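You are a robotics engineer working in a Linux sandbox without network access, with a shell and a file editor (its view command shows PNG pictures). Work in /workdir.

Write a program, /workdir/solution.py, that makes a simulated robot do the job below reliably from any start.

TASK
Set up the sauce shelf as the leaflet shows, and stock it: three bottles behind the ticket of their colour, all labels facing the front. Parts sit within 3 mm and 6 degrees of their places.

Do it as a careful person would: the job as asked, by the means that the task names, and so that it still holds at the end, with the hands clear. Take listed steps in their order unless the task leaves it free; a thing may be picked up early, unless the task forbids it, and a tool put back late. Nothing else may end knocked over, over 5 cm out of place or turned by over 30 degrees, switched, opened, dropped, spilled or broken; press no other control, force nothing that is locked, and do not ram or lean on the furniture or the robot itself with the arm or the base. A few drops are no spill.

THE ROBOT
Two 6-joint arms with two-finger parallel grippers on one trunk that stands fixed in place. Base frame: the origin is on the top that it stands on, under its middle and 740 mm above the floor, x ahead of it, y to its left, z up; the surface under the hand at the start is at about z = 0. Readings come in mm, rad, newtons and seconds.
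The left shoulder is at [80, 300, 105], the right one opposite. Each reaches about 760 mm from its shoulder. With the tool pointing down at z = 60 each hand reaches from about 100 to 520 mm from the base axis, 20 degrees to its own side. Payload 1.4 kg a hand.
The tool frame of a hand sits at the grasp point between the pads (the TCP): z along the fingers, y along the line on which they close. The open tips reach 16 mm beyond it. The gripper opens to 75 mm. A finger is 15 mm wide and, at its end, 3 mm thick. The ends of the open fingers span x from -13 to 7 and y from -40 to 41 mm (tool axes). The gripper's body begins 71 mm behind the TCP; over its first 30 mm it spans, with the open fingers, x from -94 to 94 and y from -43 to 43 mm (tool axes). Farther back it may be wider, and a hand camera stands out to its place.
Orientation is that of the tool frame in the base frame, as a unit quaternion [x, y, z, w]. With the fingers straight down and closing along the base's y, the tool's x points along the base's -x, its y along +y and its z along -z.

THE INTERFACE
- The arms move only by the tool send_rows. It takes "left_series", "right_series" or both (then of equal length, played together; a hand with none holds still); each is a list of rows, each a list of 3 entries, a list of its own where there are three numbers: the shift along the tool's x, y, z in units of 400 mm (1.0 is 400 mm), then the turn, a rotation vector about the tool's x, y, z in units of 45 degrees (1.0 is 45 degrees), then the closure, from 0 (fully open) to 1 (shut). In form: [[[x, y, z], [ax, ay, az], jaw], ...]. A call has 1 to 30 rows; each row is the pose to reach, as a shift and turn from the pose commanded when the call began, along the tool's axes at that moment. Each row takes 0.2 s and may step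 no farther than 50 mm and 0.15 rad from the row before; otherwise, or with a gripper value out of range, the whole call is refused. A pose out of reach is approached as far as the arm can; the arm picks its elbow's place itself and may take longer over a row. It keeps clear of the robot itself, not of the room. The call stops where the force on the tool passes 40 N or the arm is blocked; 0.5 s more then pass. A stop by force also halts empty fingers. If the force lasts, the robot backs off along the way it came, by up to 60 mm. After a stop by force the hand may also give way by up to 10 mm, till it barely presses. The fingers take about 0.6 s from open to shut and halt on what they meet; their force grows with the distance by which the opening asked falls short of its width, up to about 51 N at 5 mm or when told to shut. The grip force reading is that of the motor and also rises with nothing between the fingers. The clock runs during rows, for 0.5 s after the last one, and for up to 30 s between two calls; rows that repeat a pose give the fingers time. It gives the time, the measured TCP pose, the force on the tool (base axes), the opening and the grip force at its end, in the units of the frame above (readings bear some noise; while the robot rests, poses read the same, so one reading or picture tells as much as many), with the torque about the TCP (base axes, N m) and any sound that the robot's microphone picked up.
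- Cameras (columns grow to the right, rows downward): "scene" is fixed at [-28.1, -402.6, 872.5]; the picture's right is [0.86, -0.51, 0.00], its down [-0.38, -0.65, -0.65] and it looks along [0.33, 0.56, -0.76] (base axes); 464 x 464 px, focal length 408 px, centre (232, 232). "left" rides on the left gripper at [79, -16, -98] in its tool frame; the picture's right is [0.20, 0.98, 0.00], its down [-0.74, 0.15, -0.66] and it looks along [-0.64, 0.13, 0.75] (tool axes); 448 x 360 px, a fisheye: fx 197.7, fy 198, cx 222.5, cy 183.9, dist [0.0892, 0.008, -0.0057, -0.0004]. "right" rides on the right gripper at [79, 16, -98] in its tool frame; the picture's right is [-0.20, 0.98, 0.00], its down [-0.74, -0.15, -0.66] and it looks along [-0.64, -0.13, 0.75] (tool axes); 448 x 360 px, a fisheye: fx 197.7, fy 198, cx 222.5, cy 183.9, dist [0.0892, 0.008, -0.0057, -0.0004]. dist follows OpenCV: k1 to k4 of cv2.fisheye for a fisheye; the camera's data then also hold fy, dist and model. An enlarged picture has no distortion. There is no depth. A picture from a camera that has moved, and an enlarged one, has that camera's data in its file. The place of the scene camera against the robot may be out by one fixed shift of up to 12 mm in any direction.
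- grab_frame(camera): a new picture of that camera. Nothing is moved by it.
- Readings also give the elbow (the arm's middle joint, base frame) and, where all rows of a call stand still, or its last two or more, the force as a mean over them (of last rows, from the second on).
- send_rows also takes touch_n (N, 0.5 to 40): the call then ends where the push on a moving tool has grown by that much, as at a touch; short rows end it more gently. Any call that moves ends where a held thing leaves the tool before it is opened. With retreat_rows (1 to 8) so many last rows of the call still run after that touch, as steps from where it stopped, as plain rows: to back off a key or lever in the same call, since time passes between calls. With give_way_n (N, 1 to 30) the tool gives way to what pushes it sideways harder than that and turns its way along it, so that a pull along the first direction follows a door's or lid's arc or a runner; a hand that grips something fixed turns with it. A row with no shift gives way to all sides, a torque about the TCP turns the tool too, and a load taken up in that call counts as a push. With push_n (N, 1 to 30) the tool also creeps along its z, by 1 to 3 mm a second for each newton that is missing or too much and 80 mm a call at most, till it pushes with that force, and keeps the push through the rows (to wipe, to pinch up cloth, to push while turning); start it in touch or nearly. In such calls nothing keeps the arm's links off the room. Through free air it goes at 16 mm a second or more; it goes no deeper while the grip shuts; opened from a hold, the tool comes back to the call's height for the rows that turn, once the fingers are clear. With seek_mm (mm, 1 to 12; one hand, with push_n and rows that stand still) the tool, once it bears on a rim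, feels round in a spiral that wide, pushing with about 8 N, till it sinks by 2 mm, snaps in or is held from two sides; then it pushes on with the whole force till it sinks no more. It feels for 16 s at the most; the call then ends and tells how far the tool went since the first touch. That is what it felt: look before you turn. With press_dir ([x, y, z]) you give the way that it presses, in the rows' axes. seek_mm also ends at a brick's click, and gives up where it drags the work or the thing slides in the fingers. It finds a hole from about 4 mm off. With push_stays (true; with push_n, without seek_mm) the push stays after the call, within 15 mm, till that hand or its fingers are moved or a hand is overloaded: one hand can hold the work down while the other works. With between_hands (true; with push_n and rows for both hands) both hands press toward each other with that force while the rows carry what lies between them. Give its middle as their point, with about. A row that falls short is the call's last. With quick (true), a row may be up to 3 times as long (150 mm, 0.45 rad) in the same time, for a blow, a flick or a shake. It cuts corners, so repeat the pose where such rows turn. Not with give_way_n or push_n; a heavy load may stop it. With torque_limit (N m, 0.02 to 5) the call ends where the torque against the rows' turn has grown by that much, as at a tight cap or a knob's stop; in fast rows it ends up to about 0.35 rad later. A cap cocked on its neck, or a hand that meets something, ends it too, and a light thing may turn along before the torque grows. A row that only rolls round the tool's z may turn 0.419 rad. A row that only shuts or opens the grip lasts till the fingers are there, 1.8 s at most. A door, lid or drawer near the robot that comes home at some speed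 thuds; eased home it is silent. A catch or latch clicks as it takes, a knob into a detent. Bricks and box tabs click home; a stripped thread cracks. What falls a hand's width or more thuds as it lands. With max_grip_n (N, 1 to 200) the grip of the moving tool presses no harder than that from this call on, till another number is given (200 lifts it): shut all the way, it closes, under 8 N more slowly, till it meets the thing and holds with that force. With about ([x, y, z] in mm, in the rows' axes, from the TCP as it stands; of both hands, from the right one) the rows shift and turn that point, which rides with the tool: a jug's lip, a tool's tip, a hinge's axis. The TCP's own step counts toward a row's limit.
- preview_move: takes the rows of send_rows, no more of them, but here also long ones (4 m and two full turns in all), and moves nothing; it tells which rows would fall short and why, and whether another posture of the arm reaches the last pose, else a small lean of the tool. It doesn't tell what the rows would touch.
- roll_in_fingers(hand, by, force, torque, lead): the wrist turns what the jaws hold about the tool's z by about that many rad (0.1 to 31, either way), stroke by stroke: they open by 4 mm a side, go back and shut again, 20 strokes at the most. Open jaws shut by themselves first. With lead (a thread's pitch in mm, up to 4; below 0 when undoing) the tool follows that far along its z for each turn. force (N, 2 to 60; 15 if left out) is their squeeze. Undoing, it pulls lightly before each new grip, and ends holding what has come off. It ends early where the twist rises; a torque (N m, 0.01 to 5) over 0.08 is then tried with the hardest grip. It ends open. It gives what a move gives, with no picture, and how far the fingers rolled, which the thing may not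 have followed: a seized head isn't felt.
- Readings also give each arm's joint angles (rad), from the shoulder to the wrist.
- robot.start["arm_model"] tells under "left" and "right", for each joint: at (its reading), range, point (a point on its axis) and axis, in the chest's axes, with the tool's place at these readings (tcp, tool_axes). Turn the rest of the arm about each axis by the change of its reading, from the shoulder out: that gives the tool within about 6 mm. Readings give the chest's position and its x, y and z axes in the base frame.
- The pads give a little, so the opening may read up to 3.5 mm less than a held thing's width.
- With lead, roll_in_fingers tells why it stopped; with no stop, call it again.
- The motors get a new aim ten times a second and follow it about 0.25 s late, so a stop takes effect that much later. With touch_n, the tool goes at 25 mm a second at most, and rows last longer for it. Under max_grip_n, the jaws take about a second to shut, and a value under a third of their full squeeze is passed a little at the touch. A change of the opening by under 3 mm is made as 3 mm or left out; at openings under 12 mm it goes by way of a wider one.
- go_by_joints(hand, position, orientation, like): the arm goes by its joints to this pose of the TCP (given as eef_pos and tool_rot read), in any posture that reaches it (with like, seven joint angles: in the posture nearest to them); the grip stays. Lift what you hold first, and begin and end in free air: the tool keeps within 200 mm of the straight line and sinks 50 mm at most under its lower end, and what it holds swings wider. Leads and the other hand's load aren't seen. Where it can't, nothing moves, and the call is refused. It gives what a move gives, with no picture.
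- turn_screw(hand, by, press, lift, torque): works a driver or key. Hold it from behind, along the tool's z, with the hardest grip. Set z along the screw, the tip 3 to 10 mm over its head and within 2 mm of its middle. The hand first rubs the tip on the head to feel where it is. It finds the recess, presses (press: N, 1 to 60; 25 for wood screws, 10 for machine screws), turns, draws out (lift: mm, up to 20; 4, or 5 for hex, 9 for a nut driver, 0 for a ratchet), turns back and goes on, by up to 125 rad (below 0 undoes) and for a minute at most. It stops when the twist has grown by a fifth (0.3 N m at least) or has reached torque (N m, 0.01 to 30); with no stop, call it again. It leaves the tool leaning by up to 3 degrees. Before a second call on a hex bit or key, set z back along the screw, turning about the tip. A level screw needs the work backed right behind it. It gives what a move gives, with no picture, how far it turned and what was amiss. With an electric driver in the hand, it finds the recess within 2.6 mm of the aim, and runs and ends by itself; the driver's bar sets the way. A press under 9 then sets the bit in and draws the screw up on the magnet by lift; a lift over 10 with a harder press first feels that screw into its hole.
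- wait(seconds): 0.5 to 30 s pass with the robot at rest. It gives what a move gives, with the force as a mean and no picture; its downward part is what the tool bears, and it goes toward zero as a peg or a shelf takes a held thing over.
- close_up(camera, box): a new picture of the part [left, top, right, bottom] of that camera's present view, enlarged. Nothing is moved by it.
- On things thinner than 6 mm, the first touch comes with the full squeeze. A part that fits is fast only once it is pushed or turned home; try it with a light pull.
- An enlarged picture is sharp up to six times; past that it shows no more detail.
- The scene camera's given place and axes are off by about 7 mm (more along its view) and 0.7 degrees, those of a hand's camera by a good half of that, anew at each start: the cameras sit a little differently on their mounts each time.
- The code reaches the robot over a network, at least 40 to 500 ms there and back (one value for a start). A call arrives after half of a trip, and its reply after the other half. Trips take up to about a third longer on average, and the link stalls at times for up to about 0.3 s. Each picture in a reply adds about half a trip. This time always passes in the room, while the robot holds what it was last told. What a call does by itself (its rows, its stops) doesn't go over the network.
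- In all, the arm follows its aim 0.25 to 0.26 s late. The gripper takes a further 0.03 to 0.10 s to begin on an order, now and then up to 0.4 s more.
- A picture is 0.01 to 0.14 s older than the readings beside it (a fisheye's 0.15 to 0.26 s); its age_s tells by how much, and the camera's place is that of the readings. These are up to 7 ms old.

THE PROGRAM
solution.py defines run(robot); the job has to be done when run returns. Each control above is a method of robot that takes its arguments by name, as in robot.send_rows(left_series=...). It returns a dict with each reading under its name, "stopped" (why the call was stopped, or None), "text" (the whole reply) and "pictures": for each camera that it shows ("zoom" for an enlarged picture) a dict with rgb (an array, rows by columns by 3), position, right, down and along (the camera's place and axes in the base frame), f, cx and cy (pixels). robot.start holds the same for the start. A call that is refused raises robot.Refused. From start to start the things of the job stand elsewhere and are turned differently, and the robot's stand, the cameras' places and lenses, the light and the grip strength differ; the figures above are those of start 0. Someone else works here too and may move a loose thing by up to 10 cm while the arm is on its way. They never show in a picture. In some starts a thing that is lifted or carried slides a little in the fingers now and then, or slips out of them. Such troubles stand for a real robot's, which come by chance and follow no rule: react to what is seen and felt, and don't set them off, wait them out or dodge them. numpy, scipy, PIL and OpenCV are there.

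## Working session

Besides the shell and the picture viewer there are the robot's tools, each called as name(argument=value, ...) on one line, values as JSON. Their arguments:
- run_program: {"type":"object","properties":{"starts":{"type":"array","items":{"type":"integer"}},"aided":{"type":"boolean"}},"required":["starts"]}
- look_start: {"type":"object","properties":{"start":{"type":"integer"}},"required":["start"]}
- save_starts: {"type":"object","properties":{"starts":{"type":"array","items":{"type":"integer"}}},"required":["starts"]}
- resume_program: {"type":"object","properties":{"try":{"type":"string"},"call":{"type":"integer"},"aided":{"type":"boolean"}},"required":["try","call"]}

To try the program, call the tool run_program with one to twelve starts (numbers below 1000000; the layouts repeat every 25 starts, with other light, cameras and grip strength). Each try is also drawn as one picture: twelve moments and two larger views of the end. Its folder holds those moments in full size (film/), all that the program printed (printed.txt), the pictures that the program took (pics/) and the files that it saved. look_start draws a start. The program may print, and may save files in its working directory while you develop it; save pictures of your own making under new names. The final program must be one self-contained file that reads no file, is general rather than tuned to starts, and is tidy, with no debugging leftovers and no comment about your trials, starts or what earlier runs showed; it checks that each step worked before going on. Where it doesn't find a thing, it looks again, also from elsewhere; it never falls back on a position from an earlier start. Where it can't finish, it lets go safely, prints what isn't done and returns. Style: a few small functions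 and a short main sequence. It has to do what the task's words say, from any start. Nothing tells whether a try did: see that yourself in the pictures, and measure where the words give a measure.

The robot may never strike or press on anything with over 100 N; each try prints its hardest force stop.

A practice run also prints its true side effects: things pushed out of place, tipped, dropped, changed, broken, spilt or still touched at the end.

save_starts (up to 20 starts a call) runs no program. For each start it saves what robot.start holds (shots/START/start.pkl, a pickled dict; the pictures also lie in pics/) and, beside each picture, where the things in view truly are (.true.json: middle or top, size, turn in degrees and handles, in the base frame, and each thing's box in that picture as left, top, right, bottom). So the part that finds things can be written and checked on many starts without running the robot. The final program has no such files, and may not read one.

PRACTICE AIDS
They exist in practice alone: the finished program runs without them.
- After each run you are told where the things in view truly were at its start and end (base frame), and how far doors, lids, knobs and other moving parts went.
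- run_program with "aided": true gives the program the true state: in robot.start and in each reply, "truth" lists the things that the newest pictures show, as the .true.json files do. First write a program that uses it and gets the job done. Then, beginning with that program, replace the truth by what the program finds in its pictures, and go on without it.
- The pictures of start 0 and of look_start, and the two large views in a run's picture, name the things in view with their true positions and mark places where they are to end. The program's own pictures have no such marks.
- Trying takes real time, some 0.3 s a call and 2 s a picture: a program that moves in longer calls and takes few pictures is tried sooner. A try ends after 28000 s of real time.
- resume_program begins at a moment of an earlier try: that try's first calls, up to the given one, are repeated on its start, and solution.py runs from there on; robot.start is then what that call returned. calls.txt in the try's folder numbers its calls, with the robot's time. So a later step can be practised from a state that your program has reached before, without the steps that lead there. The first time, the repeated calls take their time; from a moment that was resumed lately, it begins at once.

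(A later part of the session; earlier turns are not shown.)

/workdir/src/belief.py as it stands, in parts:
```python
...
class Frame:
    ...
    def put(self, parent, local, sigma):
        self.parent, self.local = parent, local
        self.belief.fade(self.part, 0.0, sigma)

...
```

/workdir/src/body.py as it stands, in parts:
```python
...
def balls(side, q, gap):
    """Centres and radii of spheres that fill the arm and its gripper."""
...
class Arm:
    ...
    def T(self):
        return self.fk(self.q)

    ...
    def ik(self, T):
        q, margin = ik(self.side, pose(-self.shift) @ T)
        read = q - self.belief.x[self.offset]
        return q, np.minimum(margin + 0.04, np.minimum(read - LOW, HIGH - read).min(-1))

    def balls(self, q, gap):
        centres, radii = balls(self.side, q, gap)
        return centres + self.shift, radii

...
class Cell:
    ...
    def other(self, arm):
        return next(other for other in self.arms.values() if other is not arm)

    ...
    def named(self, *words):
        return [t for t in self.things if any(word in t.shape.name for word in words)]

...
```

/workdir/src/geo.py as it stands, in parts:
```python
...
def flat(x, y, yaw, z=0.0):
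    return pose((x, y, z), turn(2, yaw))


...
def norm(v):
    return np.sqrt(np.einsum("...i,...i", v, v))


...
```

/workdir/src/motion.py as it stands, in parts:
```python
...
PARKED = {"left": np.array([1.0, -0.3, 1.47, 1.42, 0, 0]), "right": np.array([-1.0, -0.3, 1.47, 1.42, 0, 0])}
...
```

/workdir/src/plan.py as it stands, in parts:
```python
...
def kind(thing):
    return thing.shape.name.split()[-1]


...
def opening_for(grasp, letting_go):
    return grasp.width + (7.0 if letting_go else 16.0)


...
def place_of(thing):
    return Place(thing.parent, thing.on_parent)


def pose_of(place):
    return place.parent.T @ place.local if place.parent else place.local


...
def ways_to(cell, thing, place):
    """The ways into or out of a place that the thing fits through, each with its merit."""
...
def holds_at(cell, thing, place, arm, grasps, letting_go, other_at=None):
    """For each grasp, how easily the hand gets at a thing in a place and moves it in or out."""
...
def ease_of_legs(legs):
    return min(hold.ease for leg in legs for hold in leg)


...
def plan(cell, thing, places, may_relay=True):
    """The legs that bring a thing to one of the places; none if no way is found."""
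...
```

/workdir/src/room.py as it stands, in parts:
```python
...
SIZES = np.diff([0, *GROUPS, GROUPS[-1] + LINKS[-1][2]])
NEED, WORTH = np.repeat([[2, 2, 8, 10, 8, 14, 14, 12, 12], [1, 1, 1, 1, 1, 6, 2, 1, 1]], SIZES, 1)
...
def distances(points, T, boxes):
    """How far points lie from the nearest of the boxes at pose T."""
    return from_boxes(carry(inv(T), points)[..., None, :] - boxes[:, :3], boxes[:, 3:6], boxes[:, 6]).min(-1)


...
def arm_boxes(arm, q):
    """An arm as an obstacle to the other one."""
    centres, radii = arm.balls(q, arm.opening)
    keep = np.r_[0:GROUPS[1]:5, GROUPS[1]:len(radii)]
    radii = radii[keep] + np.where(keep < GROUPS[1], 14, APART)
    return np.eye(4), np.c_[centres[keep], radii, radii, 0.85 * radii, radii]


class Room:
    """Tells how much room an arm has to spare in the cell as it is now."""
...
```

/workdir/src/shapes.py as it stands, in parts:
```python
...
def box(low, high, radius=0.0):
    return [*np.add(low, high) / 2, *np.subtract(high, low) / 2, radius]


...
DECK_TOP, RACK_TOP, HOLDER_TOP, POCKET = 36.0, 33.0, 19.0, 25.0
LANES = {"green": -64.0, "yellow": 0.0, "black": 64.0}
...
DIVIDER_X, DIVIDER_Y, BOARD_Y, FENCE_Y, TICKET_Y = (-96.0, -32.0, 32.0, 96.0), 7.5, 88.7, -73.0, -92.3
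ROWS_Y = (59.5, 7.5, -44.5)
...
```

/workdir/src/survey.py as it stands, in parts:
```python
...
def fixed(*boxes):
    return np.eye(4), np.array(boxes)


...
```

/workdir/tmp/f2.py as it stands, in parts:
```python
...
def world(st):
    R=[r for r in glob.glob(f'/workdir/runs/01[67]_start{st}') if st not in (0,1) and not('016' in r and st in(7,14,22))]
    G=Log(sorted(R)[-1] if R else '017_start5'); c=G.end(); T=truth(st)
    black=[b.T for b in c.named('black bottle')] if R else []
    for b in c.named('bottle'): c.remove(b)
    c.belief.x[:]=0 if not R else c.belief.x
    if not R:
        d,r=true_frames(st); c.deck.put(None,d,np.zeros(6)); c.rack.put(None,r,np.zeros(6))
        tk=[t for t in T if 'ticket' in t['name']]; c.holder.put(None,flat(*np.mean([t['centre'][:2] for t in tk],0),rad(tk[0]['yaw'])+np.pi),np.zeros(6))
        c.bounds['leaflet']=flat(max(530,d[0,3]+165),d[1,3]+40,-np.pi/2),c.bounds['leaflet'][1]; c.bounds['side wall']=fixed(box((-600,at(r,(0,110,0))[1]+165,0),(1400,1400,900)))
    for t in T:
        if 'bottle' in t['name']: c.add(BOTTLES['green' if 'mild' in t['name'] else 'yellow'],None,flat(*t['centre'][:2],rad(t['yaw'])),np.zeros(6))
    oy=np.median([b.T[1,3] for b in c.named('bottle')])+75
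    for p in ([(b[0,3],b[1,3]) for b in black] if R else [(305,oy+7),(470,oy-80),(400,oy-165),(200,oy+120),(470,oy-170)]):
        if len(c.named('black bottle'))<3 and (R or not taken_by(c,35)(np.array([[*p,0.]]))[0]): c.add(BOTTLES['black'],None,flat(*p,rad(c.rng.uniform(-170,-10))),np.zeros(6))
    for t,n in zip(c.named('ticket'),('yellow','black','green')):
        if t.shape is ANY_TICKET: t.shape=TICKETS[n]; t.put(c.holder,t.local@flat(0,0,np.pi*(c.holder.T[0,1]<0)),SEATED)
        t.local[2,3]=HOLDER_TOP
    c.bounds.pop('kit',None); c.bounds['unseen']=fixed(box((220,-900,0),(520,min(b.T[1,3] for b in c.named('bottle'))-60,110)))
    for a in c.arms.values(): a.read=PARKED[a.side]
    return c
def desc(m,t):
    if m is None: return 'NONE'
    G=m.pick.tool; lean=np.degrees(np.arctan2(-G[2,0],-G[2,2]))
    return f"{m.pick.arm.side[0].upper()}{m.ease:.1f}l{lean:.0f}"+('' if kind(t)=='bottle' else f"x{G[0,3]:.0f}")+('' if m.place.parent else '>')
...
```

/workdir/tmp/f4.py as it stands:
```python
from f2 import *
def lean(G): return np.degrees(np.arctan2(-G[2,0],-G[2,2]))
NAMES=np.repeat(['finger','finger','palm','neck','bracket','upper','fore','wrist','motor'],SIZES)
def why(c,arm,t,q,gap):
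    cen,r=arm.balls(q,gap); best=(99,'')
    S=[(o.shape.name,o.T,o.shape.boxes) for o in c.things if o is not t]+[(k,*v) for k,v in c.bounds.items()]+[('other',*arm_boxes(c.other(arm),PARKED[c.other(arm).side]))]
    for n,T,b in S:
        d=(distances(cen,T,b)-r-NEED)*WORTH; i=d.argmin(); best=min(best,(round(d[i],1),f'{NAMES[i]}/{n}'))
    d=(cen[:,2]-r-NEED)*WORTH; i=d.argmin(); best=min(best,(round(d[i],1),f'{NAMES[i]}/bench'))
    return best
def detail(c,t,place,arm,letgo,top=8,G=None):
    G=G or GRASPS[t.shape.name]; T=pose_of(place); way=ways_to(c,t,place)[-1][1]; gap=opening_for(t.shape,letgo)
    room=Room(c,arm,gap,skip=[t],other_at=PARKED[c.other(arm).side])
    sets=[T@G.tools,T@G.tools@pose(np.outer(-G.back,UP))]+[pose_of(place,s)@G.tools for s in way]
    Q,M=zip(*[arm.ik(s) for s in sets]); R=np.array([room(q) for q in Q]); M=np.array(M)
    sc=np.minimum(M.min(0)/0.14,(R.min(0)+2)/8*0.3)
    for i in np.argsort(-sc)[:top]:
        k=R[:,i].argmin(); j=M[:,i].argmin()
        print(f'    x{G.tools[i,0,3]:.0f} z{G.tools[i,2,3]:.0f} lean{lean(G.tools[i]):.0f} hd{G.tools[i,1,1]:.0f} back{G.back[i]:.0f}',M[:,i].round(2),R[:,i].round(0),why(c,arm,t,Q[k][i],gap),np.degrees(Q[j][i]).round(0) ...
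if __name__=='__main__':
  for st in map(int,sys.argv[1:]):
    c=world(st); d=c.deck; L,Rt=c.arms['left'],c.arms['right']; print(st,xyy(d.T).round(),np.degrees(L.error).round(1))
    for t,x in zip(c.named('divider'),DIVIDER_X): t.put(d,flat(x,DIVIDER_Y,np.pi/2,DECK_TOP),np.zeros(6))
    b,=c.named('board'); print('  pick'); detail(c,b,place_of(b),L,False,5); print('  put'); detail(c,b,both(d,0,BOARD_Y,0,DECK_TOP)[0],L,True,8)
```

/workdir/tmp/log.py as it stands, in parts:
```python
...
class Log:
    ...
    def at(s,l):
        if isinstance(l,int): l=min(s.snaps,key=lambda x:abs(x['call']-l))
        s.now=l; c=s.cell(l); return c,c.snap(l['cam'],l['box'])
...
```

View /workdir/tmp/a.png

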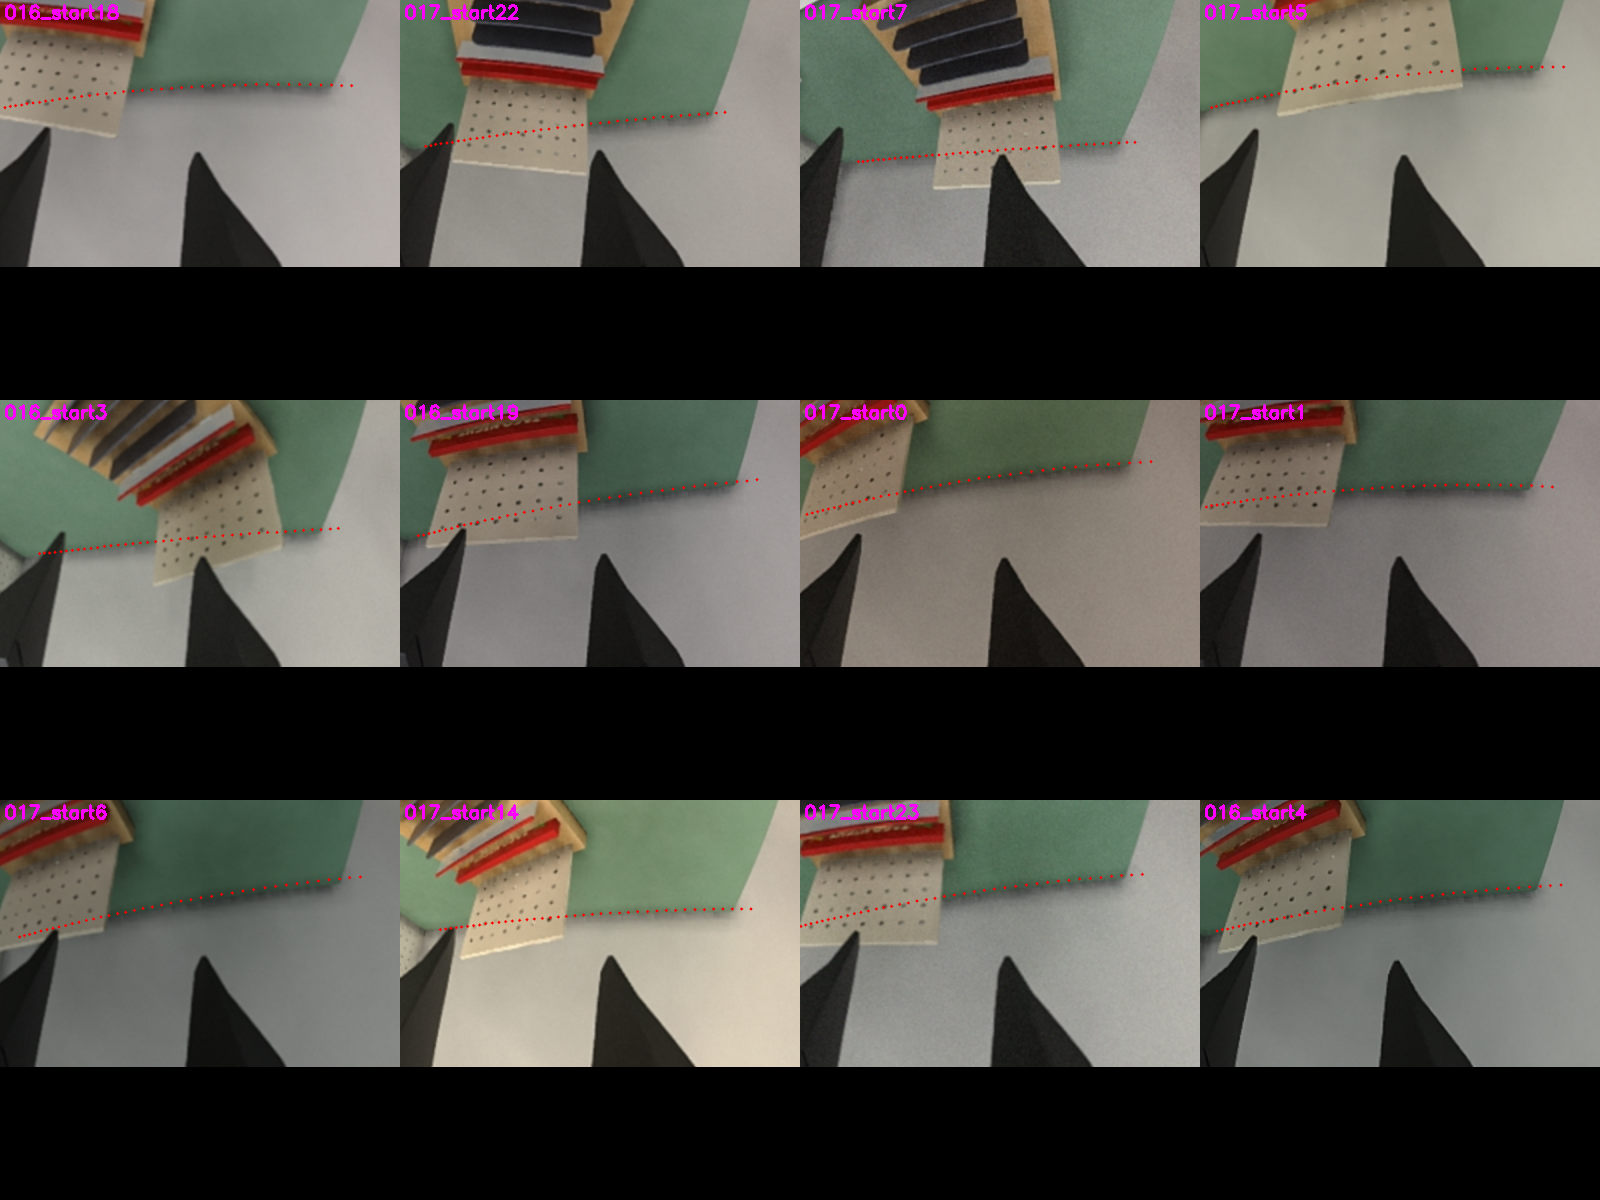

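```bash
cd /workdir/tmp && python - <<'EOF'
s=open('f2.py').read()
s=s[:s.index('def desc')]
s=s.replace("    c.bounds.pop('kit',None)","    wy=at(c.rack.T,(0,110,0))[1]+175; c.bounds['side wall']=fixed(box((-600,max(800,np.ceil(wy/100-0.1)*100)-10,0),(1400,1400,900)))\n    c.bounds.pop('kit',None)")
s+='''def lean(G): return np.degrees(np.arctan2(-G[2,0],-G[2,2]))
def desc(legs,t):
    if not legs: return 'NONE'
    f=lambda m:f"{m.pick.arm.side[0].upper()}l{lean(m.pick.grasp.tool):.0f}"+('' if kind(t)=='bottle' else 'E' if m.pick.grasp.width>40 else f"x{m.pick.grasp.tool[0,3]:.0f}")+(f"z{m.pick.grasp.tool[2,3]:.0f}" if kind(t)=='board' else '')
    return f"{ease_of_legs(legs):.2f}"[1:]+'>'.join(map(f,legs))
def do(c,t,places,o):
    legs=plan(c,t,places); o.append(desc(legs,t))
    t.put(*(legs[-1].put.place if legs else places[0]),np.zeros(6)); return legs
def both(p,*xyz): return [Place(p,flat(xyz[0],xyz[1],xyz[2]+a,xyz[3])) for a in(0,np.pi)]
if __name__=='__main__':
  for st in map(int,sys.argv[2:]):
    c=world(st); t0=time.time(); o=[]; d=c.deck
    for t,x in zip(c.named('divider'),sorted(DIVIDER_X,key=lambda x:at(d.T,(x,0,0))[1])): do(c,t,both(d,x,DIVIDER_Y,np.pi/2,DECK_TOP),o)
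    b,=c.named('board'); o.append('| B'); do(c,b,both(d,0,BOARD_Y,0,DECK_TOP),o); b.put(d,flat(0,BOARD_Y,0,DECK_TOP),np.zeros(6))
    o.append('H'); do(c,c.named('header')[0],[Place(b,flat(0,0,0,148-POCKET))],o)
    o.append('F'); do(c,c.named('fence')[0],both(d,0,FENCE_Y,0,DECK_TOP),o); o.append('T')
    for n,x in LANES.items(): do(c,c.named(n+' ticket')[0],[Place(d,flat(x,TICKET_Y,0,DECK_TOP))],o)
    if 'b' in sys.argv[1]:
      o.append('\\n    ')
      for y in ROWS_Y:
        for n,x in LANES.items():
            B=[b for b in c.named(n+' bottle') if b.parent is None]
            if B: do(c,min(B,key=lambda b:norm(b.T[:2,3]-(250,50))),[Place(d,flat(x,y,0,DECK_TOP))],o)
        o.append('|')
    print(st,xyy(d.T).round(),' '.join(o),f'{time.time()-t0:.0f}s',flush=True)
'''
open('f2.py','w').write(s)
EOF
(python f2.py p $(seq 0 2 24) > o1.txt 2>&1 &  python f2.py p $(seq 1 2 23) > o2.txt 2>&1; wait); sort -n o1.txt o2.txt
```

```text
0 [288. 204. -94.] .99Ll10x0 .99Ll10x0 .99Ll10x0 .99Ll10x0 | B .44Ll10x-29z93 H .55Ll60x0>Rl70x31 F .64Ll60x0>Rl50x60 T .81Ll10x0 .83Ll-0x0 .83Ll-0x0 7s
1 [286. 188. -80.] .99Ll10x0 .99Ll10x0 .99Ll10x0 .99Ll10x0 | B .92Ll40x0z118 H .55Ll60x0 F .76Ll50x-30>Rl40x60 T .73Ll10x-7 .83Ll-0x0 .83Ll-0x0 6s
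2 [375. 187. -88.] .99Ll10x0 .99Ll10x0 .99Ll10x0 .99Ll10x0 | B .38Ll-30x-85z63 H .55Ll60x0>Rl70x61 F .99Ll20x0 T .09Ll20x-7 .81Ll10x0 .64Ll20x-7 2s
3 [ 376.  270. -175.] .99Ll10x0 .99Ll10x0 .99Ll10x0 .99Ll10x0 | B .96Ll30x0z118 H .39Ll60x0>Rl70x61 F .99Ll20x0 T NONE NONE NONE 3s
4 [356. 200. -80.] .99Ll10x0 .99Ll10x0 .99Ll10x0 .99Ll10x0 | B .89Ll50x0z118 H .38Ll60x0 F .99Ll20x0 T .83Ll-0x0 .83Ll-0x0 .81Ll10x0 2s
5 [382. 191.  75.] .96Ll-0x0 .99Ll10x0 .99Ll10x0 .99Ll10x0 | B .80Ll60x0z136>Rl60x29z136 H NONE F .82Ll20x0 T NONE .62Ll-0x7 .67Ll20x0 6s
6 [ 308.  208. -173.] .99Ll10x0 .99Ll10x0 .99Ll10x0 .99Ll10x0 | B .96Ll30x0z118 H .55Ll60x0>Rl60x31 F .99Ll20x0 T NONE .39Ll10E .39Ll10E 3s
7 [354. 380. -90.] .99Ll10x0 .99Ll10x0 .99Ll10x0 .99Ll10x0 | B NONE H NONE F .99Ll20x0 T NONE NONE .59Ll-0x0 1s
8 [ 361.  196. -100.] .99Ll10x0 .99Ll10x0 .99Ll10x0 .99Ll10x0 | B .71Ll50x0z118>Rl60x58z136 H .55Ll60x0>Rl70x31 F .99Ll20x0 T .83Ll-0x0 .83Ll-0x0 .83Ll-0x0 3s
9 [295.  98. -93.] .99Ll10x0 .99Ll10x0 .99Ll10x0 .99Ll10x0 | B .94Ll40x0z136 H .55Ll60x0 F .99Ll20x0 T NONE .81Ll10x0 .83Rl-0x0 2s
10 [ 332.  192. -102.] .99Ll10x0 .99Ll10x0 .99Ll10x0 .99Ll10x0 | B .80Ll60x0z136>Rl60x29z136 H .55Ll60x0>Rl70x61 F .99Ll20x0 T .70Ll20x0 .83Ll-0x0 .81Ll10x0 4s
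11 [256.  90. -89.] .99Ll10x0 .99Ll10x0 .99Ll10x0 .99Ll10x0 | B .96Ll30x0z136 H .55Ll60x0 F .99Ll20x0 T NONE .83Ll-0x0 .83Rl-0x0 2s
12 [358. 175. -86.] .99Ll10x0 .99Ll10x0 .99Ll10x0 .99Ll10x0 | B .65Ll60x0z136 H .55Ll60x0>Rl80x90 F .99Ll20x0 T .70Ll20x0 .83Ll-0x0 .81Rl10x0 2s
13 [343. 199. -82.] .99Ll10x0 .99Ll10x0 .99Ll10x0 .99Ll10x0 | B .70Ll50x0z118 H .55Ll60x0>Rl70x61 F .99Ll20x0 T .83Ll-0x0 .83Ll-0x0 .83Ll-0x0 2s
14 [372. 284.  -4.] .99Ll10x0 .99Ll10x0 .99Ll10x0 .99Ll10x0 | B .94Ll40x0z136 H .55Ll60x0 F .99Ll20x0 T .32Ll30x-7 .83Ll-0x0 .82Ll-0x0 2s
15 [346. 179.  93.] .99Ll10x0 .99Ll10x0 .99Ll10x0 .99Ll10x0 | B .89Ll50x0z118 H .10Ll30x-90 F .99Ll20x0 T NONE .83Ll-0x0 .81Ll10x0 3s
16 [247. 144. -95.] .99Ll10x0 .99Ll10x0 .99Ll10x0 .99Ll10x0 | B .92Ll40x0z118 H .40Ll60x0 F .99Ll20x0 T .70Ll20x0 .83Ll-0x0 .83Ll-0x0 2s
17 [324. 193.  20.] .99Ll10x0 .99Ll10x0 .99Ll10x0 .99Ll10x0 | B .96Ll30x0z118 H .55Ll60x0 F .96Ll30x0 T .81Ll10x0 .83Ll-0x0 .81Ll10x0 3s
18 [378. 196. -85.] .99Ll10x0 .99Ll10x0 .99Ll10x0 .99Ll10x0 | B NONE H .36Ll60x0>Rl70x90 F .99Ll20x0 T .83Ll-0x0 .83Ll-0x0 .81Ll-0x0 2s
19 [390. 188. -90.] .99Ll10x0 .99Ll10x0 .99Ll10x0 .99Ll10x0 | B .62Ll50x-29z118>Rl60x85z93 H .55Ll60x0>Rl70x61 F .99Ll20x0 T .70Ll20x0 .83Ll-0x0 .83Ll-0x0 4s
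20 [302. 196. -83.] .99Ll10x0 .99Ll10x0 .99Ll10x0 .99Ll10x0 | B .89Ll50x0z118 H .55Ll60x0>Rl70x31 F .72Ll10x60 T .64Ll20x-7 .83Ll-0x0 .81Ll10x0 4s
21 [322. 178. -93.] .99Ll10x0 .99Ll10x0 .99Ll10x0 .99Ll10x0 | B .51Ll-30x-85z63 H .55Ll60x0>Rl60x31 F .99Ll20x0 T .83Ll-0x0 .83Ll-0x0 .83Ll-0x0 3s
22 [272. 295.  97.] .99Ll10x0 .99Ll10x0 .99Ll10x0 .99Ll10x0 | B NONE H .32Ll-0x31>Rl80x-90 F .99Ll20x0 T .73Ll10x-7 .53Ll-10x0 .83Ll-0x0 4s
23 [339. 199. -10.] .99Ll10x0 .99Ll10x0 .99Ll10x0 .99Ll10x0 | B .89Ll50x0z118 H .55Ll60x0 F .96Ll30x0 T .73Rl-0x-7 .83Ll-0x0 .81Ll10x0 4s
24 [316. 196. -81.] .99Ll10x0 .99Ll10x0 .99Ll10x0 .99Ll10x0 | B .89Ll50x0z118 H .34Ll60x0 F NONE T .81Ll10x0 .81Ll10x0 .83Ll-0x0 5s
```

```bash
cd /workdir/tmp && cat > f4.py <<'EOF'
from f2 import *
NAMES=np.repeat(['finger','finger','palm','neck','bracket','upper','fore','wrist','motor'],SIZES)
def why(c,arm,t,q,gap):
    cen,r=arm.balls(q,gap); best=(99,'')
    S=[(o.shape.name,o.T,o.shape.boxes) for o in c.things if o is not t]+[(k,*v) for k,v in c.bounds.items()]+[('other',*arm_boxes(c.other(arm),PARKED[c.other(arm).side]))]
    for n,T,b in S:
        d=(distances(cen,T,b)-r-NEED)*WORTH; i=d.argmin(); best=min(best,(round(d[i]),f'{NAMES[i]}/{n}'))
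    d=(cen[:,2]-r-NEED)*WORTH; i=d.argmin(); best=min(best,(round(d[i]),f'{NAMES[i]}/bench'))
    return best
def gs(g): return f'x{g.tool[0,3]:.0f} z{g.tool[2,3]:.0f} l{lean(g.tool):.0f} hd{np.degrees(np.arctan2(-g.tool[0,1],g.tool[1,1])):.0f}'
def row(c,t,place,arm,g,letgo):
    T=pose_of(place); W=ways_to(c,t,place); gap=opening_for(g,letgo); room=Room(c,arm,gap,skip=[t],other_at=PARKED[c.other(arm).side])
    def sc(P):
        Q,M=arm.ik(np.array(P)); R=room(Q); return min((M.min()+.02)/.16,(R.min()+2)/20),M,R,Q
    ex=max(g.exits,key=lambda e:sc([T@e])[0]); way=max([w for _,w in W] or [np.eye(4)[None]],key=lambda w:sc(T@w@g.tool)[0])
    s,M,R,Q=sc([T@g.tool,T@ex,*(T@way@g.tool)])
    return s,f'{M.round(2)} {R.round(0)} {why(c,arm,t,Q[R.argmin()],gap) if R.min()<6 else ""} {np.degrees(Q[M.argmin()]).round(0)}'
def detail(c,t,places,top=3,pick=True):
    G=GRASPS[t.shape.name]; print('  ',t.shape.name,xyy(t.T).round(),'ways',len(ways_to(c,t,place_of(t))),[len(ways_to(c,t,p)) for p in places])
    for a in c.arms.values():
        e=np.array([h.ease for h in holds_at(c,t,place_of(t),a,G,False)]); f=np.array([[h.ease for h in holds_at(c,t,p,a,G,True)] for p in places]).max(0)
        print(f'    {a.side} pick {e.max():.2f} put {f.max():.2f} both {np.minimum(e,f).max():.2f}')
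        if np.minimum(e,f).max()>0: continue
        r=[]
        for g in G:
            if a.ik(t.T@g.tool)[1]<-0.3: continue
            A=row(c,t,place_of(t),a,g,False); B=row(c,t,places[0],a,g,True) if e.max()>0 else (9,''); r.append((min(A[0],B[0]),gs(g),A[1],B[1]))
        for x in sorted(r,reverse=True)[:top]: print('      ',*x[1:],sep=' ; ')
if __name__=='__main__':
  for arg in sys.argv[1:]:
    st,w=int(arg[1:]),arg[0]; c=world(st); d=c.deck; print(arg,xyy(d.T).round(),'holder',xyy(c.holder.T).round())
    for t,x in zip(c.named('divider'),DIVIDER_X): t.put(d,flat(x,DIVIDER_Y,np.pi/2,DECK_TOP),np.zeros(6))
    b,=c.named('board'); jobs=[('B',b,both(d,0,BOARD_Y,0,DECK_TOP)),('H',c.named('header')[0],[Place(b,flat(0,0,0,148-POCKET))]),('F',c.named('fence')[0],both(d,0,FENCE_Y,0,DECK_TOP))]
    jobs+=[(n[0],c.named(n+' ticket')[0],[Place(d,flat(x,TICKET_Y,0,DECK_TOP))]) for n,x in LANES.items()]
    for k,t,pl in jobs:
        if k==w: detail(c,t,pl); break
        t.put(*pl[0],np.zeros(6))
EOF
python f4.py B7 B18 B22 H5 H7 H15 F24 F0 g3 g5 g6 g7 y7 g9 g11 g15
```

```text
B7 [354. 380. -90.] holder [118. 140.  82.]
   board [210. 752.   4.] ways 4 [2, 2]
    left pick 0.59 put 0.00 both 0.00
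       ; x-85 z93 l10 hd180 ; [-0.13 -0.13  0.27 -0.01] [25. 25. 25. 25.]  [ 85.  46.  38.  98.  10. 100.] ; [ 0.13  0.07 -0.12 -0.02] [25. 25. 25. 25.]  [25. 41. 38. 97.  9. 65.]
       ; x-85 z93 l-0 hd-0 ; [-0.16 -0.14  0.29 -0.  ] [25. 25. 25. 25.]  [ 78.  52.  29.  99.  -0. -73.] ; [ 0.12 -0.06 -0.09 -0.02] [25. 25. 25. 25.]  [  17.   34.   51.   95.   -0. -107.]
       ; x-58 z93 l10 hd180 ; [-0.19 -0.16  0.23 -0.05] [25. 25. 25. 25.]  [ 81.  49.  32. 101.  10. 103.] ; [ 0.15  0.03 -0.08  0.  ] [25. 25. 25. 25.]  [21. 37. 45. 95.  9. 68.]
    right pick 0.00 put 0.00 both 0.00
B18 [378. 196. -85.] holder [148.  17.  92.]
   board [357. 616. -25.] ways 4 [2, 2]
    left pick 0.00 put 0.38 both 0.00
       ; x-85 z93 l10 hd180 ; [-0.02 -0.03  0.27  0.05] [25. 10. 25. 25.]  [64. 33. 59. 89. 10. 92.] ; 
       ; x-85 z93 l-0 hd180 ; [ 0.03 -0.    0.32  0.1 ] [10. -5. 25. 25.] (-5, 'motor/side wall') [68. 32. 61. 87. -0. 87.] ; 
       ; x-85 z93 l-0 hd-0 ; [-0.01 -0.05  0.3   0.07] [25. 14. 25. 25.]  [ 62.  33.  57.  90.  -0. -87.] ; 
    right pick 0.00 put 0.00 both 0.00
B22 [272. 295.  97.] holder [207.  -2.  91.]
   board [276. 694. -25.] ways 4 [2, 2]
    left pick 0.00 put 0.69 both 0.00
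       ; x58 z93 l10 hd-0 ; [-0.15 -0.25  0.33  0.02] [25. 25. 25. 25.]  [ 46.  58.  14. 105.  -9. -70.] ; 
       ; x85 z93 l10 hd-0 ; [-0.25 -0.25  0.32 -0.  ] [25. 25. 25. 25.]  [ 50.  59.  14. 105. -10. -74.] ; 
       ; x29 z93 l10 hd-0 ; [-0.11 -0.26  0.33  0.04] [25. 25. 25. 25.]  [ 46.  58.  14. 105.  -9. -70.] ; 
    right pick 0.00 put 0.82 both 0.00
H5 [382. 191.  75.] holder [138.  33.  70.]
   header [211. 549.   5.] ways 4 [2]
    left pick 0.55 put 0.00 both 0.00
       ; x-90 z24 l20 hd180 ; [0.04 0.2  0.04] [-5. 11. 25.] (-5, 'finger/rack') [ 71.   3. 123.  63.  18. 116.] ; [ 0.06  0.07 -0.09 -0.06] [ 5. 25. 14. 12.] (5, 'finger/board') [-34.   6.  76.  92. -19. -70.]
       ; x-90 z24 l-20 hd-0 ; [0.43 0.2  0.13] [-11.  20.  25.] (-11, 'palm/fence') [ 56.  10. 103.  79.  15. -49.] ; [ 0.07  0.1  -0.06 -0.04] [ 5. 25. 15. 12.] (5, 'finger/board') [-18.   2.  87.  90. -20.  92.]
       ; x-61 z24 l-20 hd-0 ; [0.39 0.16 0.09] [-11.  20.  25.] (-11, 'palm/fence') [ 52.  15.  98.  81.  14. -45.] ; [ 0.04  0.09 -0.1  -0.08] [ 5. 25. 15. 12.] (5, 'finger/board') [-12.   3.  86.  92. -20.  86.]
    right pick 0.00 put 0.89 both 0.00
H7 [354. 380. -90.] holder [118. 140.  82.]
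   header [213. 708.   4.] ways 4 [2]
    left pick 0.55 put 0.00 both 0.00
       ; x-90 z46 l-30 hd-0 ; [0.13 0.02 0.35 0.17] [-8.  8.  6.  3.] (-8, 'palm/fence') [ 67.  47.  59.  89.  26. -59.] ; [ 0.09  0.11 -0.03 -0.05] [ 7. 25. 25. 25.]  [  7.  26.  57.  93.  30. -98.]
       ; x-90 z24 l-20 hd-0 ; [0.3  0.09 0.16] [-11.  20.  11.] (-11, 'palm/fence') [ 70.  41.  62.  85.  18. -64.] ; [ 0.09  0.03 -0.03 -0.05] [ 5. 25. 15. 12.] (5, 'finger/board') [  11.   27.   56.   93.   20. -101.]
       ; x-61 z24 l-20 hd-0 ; [0.24 0.01 0.09] [-11.  20.  11.] (-11, 'palm/fence') [ 66.  46.  55.  90.  18. -60.] ; [ 0.07  0.02 -0.06 -0.07] [ 5. 25. 15. 12.] (5, 'finger/board') [  6.  26.  57.  94.  20. -97.]
    right pick 0.00 put 0.00 both 0.00
H15 [346. 179.  93.] holder [ 191. -101.   89.]
   header [299. 546. -16.] ways 4 [2]
    left pick 0.55 put 0.89 both 0.10
    right pick 0.00 put 0.91 both 0.00
F24 [316. 196. -81.] holder [156. -89. 118.]
   fence [366. 526.  -6.] ways 4 [2, 2]
    left pick 0.99 put 0.99 both 0.99
    right pick 0.00 put 0.96 both 0.00
F0 [288. 204. -94.] holder [147. -48. 120.]
   fence [369. 516.   7.] ways 4 [2, 2]
    left pick 0.99 put 0.99 both 0.99
    right pick 0.00 put 0.96 both 0.00
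g3 [ 376.  270. -175.] holder [222. -13.  87.]
   green ticket [226.  65. -93.] ways 4 [2]
    left pick 0.96 put 0.83 both 0.04
    right pick 0.99 put 0.00 both 0.00
       ; x7 z27 l80 hd180 ; [0.3  0.34 0.39] [-49. -25. -10.] (-49, 'bracket/bench') [ 54.  11. 158. -67.  33.   7.] ; [-0.82 -0.71 -0.88 -0.84] [-41. -33. -27. -28.] (-41, 'bracket/bench') [ 73.  82.  14.  20. -67. -24.]
       ; x0 z27 l80 hd180 ; [0.32 0.36 0.41] [-49. -25.  -9.] (-49, 'bracket/bench') [ 55.  12. 156. -67.  32.   6.] ; [-0.84 -0.73 -0.91 -0.86] [-41. -33. -27. -28.] (-41, 'bracket/bench') [ 73.  82.  14.  19. -66. -23.]
       ; x-7 z27 l80 hd180 ; [0.33 0.38 0.44] [-49. -25.  -6.] (-49, 'bracket/bench') [ 55.  13. 155. -66.  31.   6.] ; [-0.86 -0.72 -0.93 -0.88] [-42. -32. -27. -28.] (-42, 'bracket/bench') [ 72.  82.  14.  19. -66. -23.]
g5 [382. 191.  75.] holder [138.  33.  70.]
   green ticket [ 111.  -40. -110.] ways 4 [2]
    left pick 0.99 put 0.70 both 0.00
       ; x-7 z27 l10 hd-0 ; [0.6  0.59 0.31 0.47] [-3.  6. 25. 21.] (-3, 'fore/mast') [-74.  25.  87.  69. -18. -35.] ; [0.12 0.01 0.01 0.05] [ 3.  5. 11.  6.] (3, 'finger/fence') [-31.  46.  50.  86.  10. 106.]
       ; x0 z27 l10 hd-0 ; [0.59 0.44 0.3  0.46] [-7. -3. 25. 18.] (-7, 'fore/mast') [-75.  26.  85.  69. -18. -34.] ; [ 0.13 -0.05  0.02  0.06] [ 3. 14. 11.  6.] (3, 'finger/fence') [-24.  43.  49.  89.  10.  99.]
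       ; x7 z27 l20 hd-0 ; [0.72 0.64 0.49 0.65] [ 8. 16. 25. 21.]  [-73.  20.  94.  58. -24. -33.] ; [ 0.05  0.08 -0.06 -0.02] [-3.  1. 11.  5.] (-3, 'bracket/yellow bottle') [-27.  46.  48.  90.  20. 102.]
    right pick 0.99 put 0.00 both 0.00
       ; x-7 z27 l-20 hd180 ; [ 0.1  -0.02  0.02] [ 7.  6. 22.] (6, 'finger/black ticket') [73. 39. 75. 85.  1. -3.] ; [-0.47 -0.42 -0.46 -0.47] [-23. -14.  -9. -13.] (-23, 'palm/green bottle') [  38.   47.   59.   58.   12. -145.]
       ; x-7 z27 l-10 hd180 ; [0.28 0.13 0.19] [ 9. 19. 19.]  [74. 19. 94. 77.  1. -3.] ; [-0.48 -0.43 -0.47 -0.48] [-13. -11.   1.  -9.] (-13, 'finger/yellow bottle') [  40.   62.   28.   82.    6. -145.]
       ; x0 z27 l-20 hd180 ; [ 0.12 -0.02  0.03] [ 9. 21. 21.]  [73. 27. 87. 86.  1. -3.] ; [-0.48 -0.46 -0.47 -0.48] [-23.  -6.  -9. -13.] (-23, 'palm/green bottle') [  38.   49.   56.   59.   12. -145.]
g6 [ 308.  208. -173.] holder [163. -71. -82.]
   green ticket [ 174. -148.  -82.] ways 4 [2]
    left pick 0.99 put 0.83 both 0.36
    right pick 0.99 put 0.00 both 0.00
       ; x7 z27 l70 hd180 ; [0.07 0.07 0.07] [-42. -19.   6.] (-42, 'motor/unseen') [ -1.  -8. 151.  61.  68. 115.] ; [-0.29 -0.24 -0.37 -0.32] [-27. -28. -27. -27.] (-28, 'motor/other') [ 74.  77.  14.  42. -60. -39.]
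       ; x0 z27 l70 hd180 ; [0.2  0.2  0.19] [-35. -17.   6.] (-35, 'motor/unseen') [  2. -20. 142.  75.  69. 108.] ; [-0.31 -0.25 -0.39 -0.34] [-27. -22. -27. -27.] (-27, 'bracket/deck') [ 74.  77.  14.  41. -59. -38.]
       ; x-7 z27 l80 hd180 ; [-0.25 -0.25 -0.25] [-49. -49. -25.] (-49, 'bracket/bench') [ -1.   5. 150.  67.  76. 134.] ; [-0.13 -0.17 -0.19 -0.15] [-33. -26. -24. -24.] (-33, 'bracket/bench') [ 74.  81.  14.  19. -65. -22.]
g7 [354. 380. -90.] holder [118. 140.  82.]
   green ticket [106.  63. -98.] ways 4 [2]
    left pick 0.96 put 0.83 both 0.00
       ; x7 z27 l-0 hd-0 ; [0.56 0.4  0.38 0.47] [-6. -6. 23.  5.] (-6, 'palm/mast') [-75.  11. 107.  69. -14. -24.] ; [0.04 0.04 0.03 0.04] [ 3. 15. 16.  6.] (3, 'finger/fence') [  26.  -14.  122.   72.   -0. -116.]
       ; x-7 z27 l-0 hd-0 ; [0.57 0.52 0.38 0.48] [-7.  6. 23.  5.] (-7, 'palm/mast') [-74.   8. 110.  69. -14. -25.] ; [-0.02 -0.02 -0.03 -0.02] [ 3. 15. 16.  6.] (3, 'finger/fence') [  29.  -12.  121.   71.   -0. -119.]
       ; x0 z27 l-0 hd-0 ; [0.57 0.4  0.38 0.48] [-7. -7. 22.  5.] (-7, 'palm/mast') [-74.   9. 108.  69. -14. -25.] ; [ 0.01  0.01 -0.    0.01] [ 3. 15. 16.  6.] (3, 'finger/fence') [  28.  -13.  121.   71.   -0. -118.]
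    right pick 0.40 put 0.00 both 0.00
       ; x7 z27 l70 hd180 ; [0.24 0.31 0.4 ] [-27.  -7.  -7.] (-27, 'bracket/bench') [ 84.  -7. 162. -45.  -3.  -1.] ; [-0.32  0.16 -0.34 -0.34] [-14.  -7.  -6. -10.] (-14, 'bracket/bench') [72. 80. 14. 18. 17.  7.]
       ; x0 z27 l70 hd180 ; [0.27 0.33 0.42] [-27.  -7.  -7.] (-27, 'bracket/bench') [ 84.  -5. 161. -45.  -3.  -1.] ; [-0.38  0.06 -0.39 -0.4 ] [-15. -16.  -4.  -8.] (-16, 'bracket/deck') [72. 80. 14. 18. 17.  6.]
       ; x7 z27 l80 hd180 ; [0.12 0.16 0.23] [-49. -19.  -7.] (-49, 'bracket/bench') [ 85.   4. 169. -73.  -3.  -1.] ; [-0.14 -0.17 -0.15 -0.15] [-33. -17. -13. -18.] (-33, 'bracket/bench') [71. 82. 14.  5. 19.  3.]
y7 [354. 380. -90.] holder [118. 140.  82.]
   yellow ticket [129. 218. -98.] ways 4 [2]
    left pick 0.40 put 0.83 both 0.00
       ; x0 z29 l-0 hd90 ; [0.42 0.29 0.27 0.34] [ 4.  8. 13. 11.] (11, 'finger/holder') [-33. -14. 133.  75.  -6.  24.] ; [0.49 0.37 0.34 0.42] [-5. 12. 16.  2.] (-5, 'finger/divider') [ 19.  -6. 115.  71.  -0. -19.]
       ; x-7 z27 l-0 hd-0 ; [0.41 0.25 0.16] [-5.  6. 13.] (9, 'finger/holder') [-66. -32. 131.  81.  -0. -33.] ; [0.27 0.27 0.26 0.27] [ 3. 15. 16.  6.] (3, 'finger/fence') [  13.  -17.  125.   73.   -0. -103.]
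       ; x7 z27 l10 hd-0 ; [0.47 0.29 0.23] [-5.  9. 14.] (8, 'finger/holder') [-62. -37. 132.  77.  -6. -36.] ; [0.19 0.19 0.18 0.19] [ 3. 14. 15.  6.] (3, 'finger/fence') [  17.  -16.  122.   76.  -10. -107.]
    right pick 0.00 put 0.00 both 0.00
       ; x7 z27 l50 hd180 ; [0.69 0.8  0.67 0.67] [-6. -4. 17.  2.] (-6, 'palm/other') [ 77.  23. 103.   4.  13.  -9.] ; 
       ; x0 z27 l50 hd180 ; [0.67 0.73 0.65 0.66] [-11.  -6.  13.  -4.] (-11, 'palm/other') [ 77.  25. 101.   4.  13.  -9.] ; 
       ; x-7 z27 l50 hd180 ; [0.65 0.71 0.63 0.64] [-15.  -6.   9.  -9.] (-15, 'palm/other') [77. 26. 99.  5. 13. -9.] ; 
g9 [295.  98. -93.] holder [ 112. -100.   91.]
   green ticket [ 113. -178.  -89.] ways 4 [2]
    left pick 0.00 put 0.83 both 0.00
       ; x-7 z27 l40 hd-0 ; [0.67 0.76 0.62 0.65] [-6.  1. 21. 11.] (-6, 'fore/mast') [-76.  22.  98.  22. -20.  -1.] ; 
       ; x-7 z27 l30 hd-0 ; [0.55 0.64 0.49 0.52] [-8. -3. 14.  1.] (-8, 'fore/mast') [-76.  30.  82.  40. -19.  -4.] ; 
       ; x0 z27 l40 hd-0 ; [0.65 0.68 0.6  0.63] [-8. -4. 21. 11.] (-8, 'fore/mast') [-76.  24.  96.  22. -20.  -0.] ; 
    right pick 0.50 put 0.70 both 0.00
       ; x0 z29 l-0 hd-90 ; [0.35 0.22 0.1 ] [-10.  -2.  15.] (11, 'finger/holder') [ 86. -34. 132.  82.  -0.  95.] ; [ 0.04 -0.18 -0.08 -0.06] [ 8. 10.  6.  8.] (6, 'motor/other') [78. 59. 23. 98. -0. 99.]
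       ; x0 z29 l10 hd90 ; [0.44 0.32 0.19] [ 5. 12. 24.] (10, 'finger/holder') [ 61. -31. 130.  77.  -9. -60.] ; [-0.03 -0.21 -0.2  -0.19] [-3. 10.  5.  3.] (-3, 'finger/divider') [ 71.  63.  14. 100. -10. -74.]
       ; x0 z29 l-0 hd90 ; [0.43 0.3  0.17] [11. 17. 25.]  [ 52. -26. 128.  78.  -0. -51.] ; [-0.19 -0.25 -0.23 -0.22] [-6. 10.  8.  1.] (-6, 'finger/fence') [ 68.  64.  14. 102.  -0. -71.]
g11 [256.  90. -89.] holder [114. -74.  89.]
   green ticket [ 113. -152.  -91.] ways 4 [2]
    left pick 0.36 put 0.83 both 0.00
       ; x0 z29 l-0 hd90 ; [0.2  0.07 0.1 ] [11. 12. 14.]  [-78.  47.  49.  84.  -0.  77.] ; [0.43 0.31 0.28 0.37] [-5. 12. 19.  2.] (-5, 'finger/divider') [-46. -15. 123.  72.  -0.  47.]
       ; x7 z27 l30 hd-0 ; [0.58 0.58 0.51 0.55] [-7. -3. 22. 11.] (-7, 'fore/mast') [-76.  28.  85.  40. -20.  -6.] ; [0.54 0.55 0.56 0.6 ] [-7.  8.  2. -3.] (2, 'finger/fence') [-47. -35. 144.  47. -19. -38.]
       ; x0 z27 l30 hd-0 ; [0.6  0.6  0.53 0.56] [-7.  1. 25. 17.] (-7, 'fore/mast') [-76.  27.  87.  39. -20.  -6.] ; [0.53 0.52 0.54 0.59] [-8.  7.  1. -4.] (2, 'finger/fence') [-45. -36. 136.  58. -20. -40.]
    right pick 0.91 put 0.81 both 0.00
       ; x0 z29 l10 hd90 ; [0.48 0.35 0.22] [10. 19. 25.]  [ 66. -26. 127.  75.  -9. -66.] ; [0.15 0.01 0.06 0.08] [-3. 11.  9.  3.] (-3, 'finger/divider') [ 76.  49.  41.  87. -10. -75.]
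       ; x0 z29 l10 hd-90 ; [0.25 0.22 0.25] [ 2. 19. 17.] (2, 'bracket/green bottle') [ 74. -25. 134.  74.  10. 106.] ; [ 0.07 -0.08 -0.02 -0.  ] [6. 6. 1. 6.] (1, 'motor/other') [ 79.  49.  41.  92.  10. 102.]
       ; x0 z29 l-0 hd90 ; [0.47 0.34 0.21] [11. 19. 25.]  [ 57. -21. 125.  76.  -0. -58.] ; [ 0.06 -0.12 -0.04 -0.02] [-5.  8.  9.  2.] (-5, 'finger/divider') [ 72.  55.  30.  95.  -0. -71.]
g15 [346. 179.  93.] holder [ 191. -101.   89.]
   green ticket [ 190. -179.  -91.] ways 4 [2]
    left pick 0.99 put 0.81 both 0.00
       ; x-7 z27 l10 hd-0 ; [ 0.09  0.33 -0.05] [-2.  6. 12.] (-2, 'finger/unseen') [-75.  63.  21.  87.  -3. -16.] ; [0.   0.   0.01 0.  ] [ 3. 14. 15.  6.] (3, 'finger/fence') [-24.  35.  71.  78.   9. 118.]
       ; x7 z27 l20 hd-0 ; [0.27 0.25 0.21] [ 0. 25. 20.] (0, 'finger/unseen') [-75.  47.  51.  63.  -6. -15.] ; [-0.05  0.04 -0.06 -0.05] [-8.  4. 11.  5.] (-8, 'bracket/yellow bottle') [-26.  41.  58.  91.  17. 120.]
       ; x0 z27 l20 hd-0 ; [0.3  0.28 0.25] [ 5. 25. 23.] (5, 'finger/unseen') [-74.  45.  55.  61.  -6. -16.] ; [-0.06 -0.15 -0.08 -0.06] [-8. 14. 11.  5.] (-8, 'bracket/yellow bottle') [-27.  41.  52.  97.  17. 122.]
    right pick 0.99 put 0.00 both 0.00
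       ; x0 z27 l-30 hd180 ; [0.25 0.09 0.16] [ 4. 25. 19.] (4, 'palm/black ticket') [ 61.  12. 113.  83. -13.  24.] ; [-0.18 -0.15 -0.18 -0.18] [-23. -16. -16. -23.] (-23, 'palm/yellow bottle') [  38.   48.   62.   52.   24. -129.]
       ; x0 z27 l-20 hd180 ; [0.35 0.18 0.25] [ 9. 25. 25.]  [ 61.   6. 114.  77.  -9.  27.] ; [-0.18 -0.16 -0.18 -0.18] [-23.  -8.  -4. -16.] (-23, 'palm/yellow bottle') [  40.   55.   44.   68.   16. -128.]
       ; x-7 z27 l-30 hd180 ; [0.24 0.09 0.15] [ 6. 25. 18.] (6, 'finger/black ticket') [ 62.  13. 111.  83. -13.  24.] ; [-0.17 -0.14 -0.17 -0.17] [-23. -16. -16. -23.] (-23, 'palm/yellow bottle') [  37.   47.   64.   51.   25. -128.]
```

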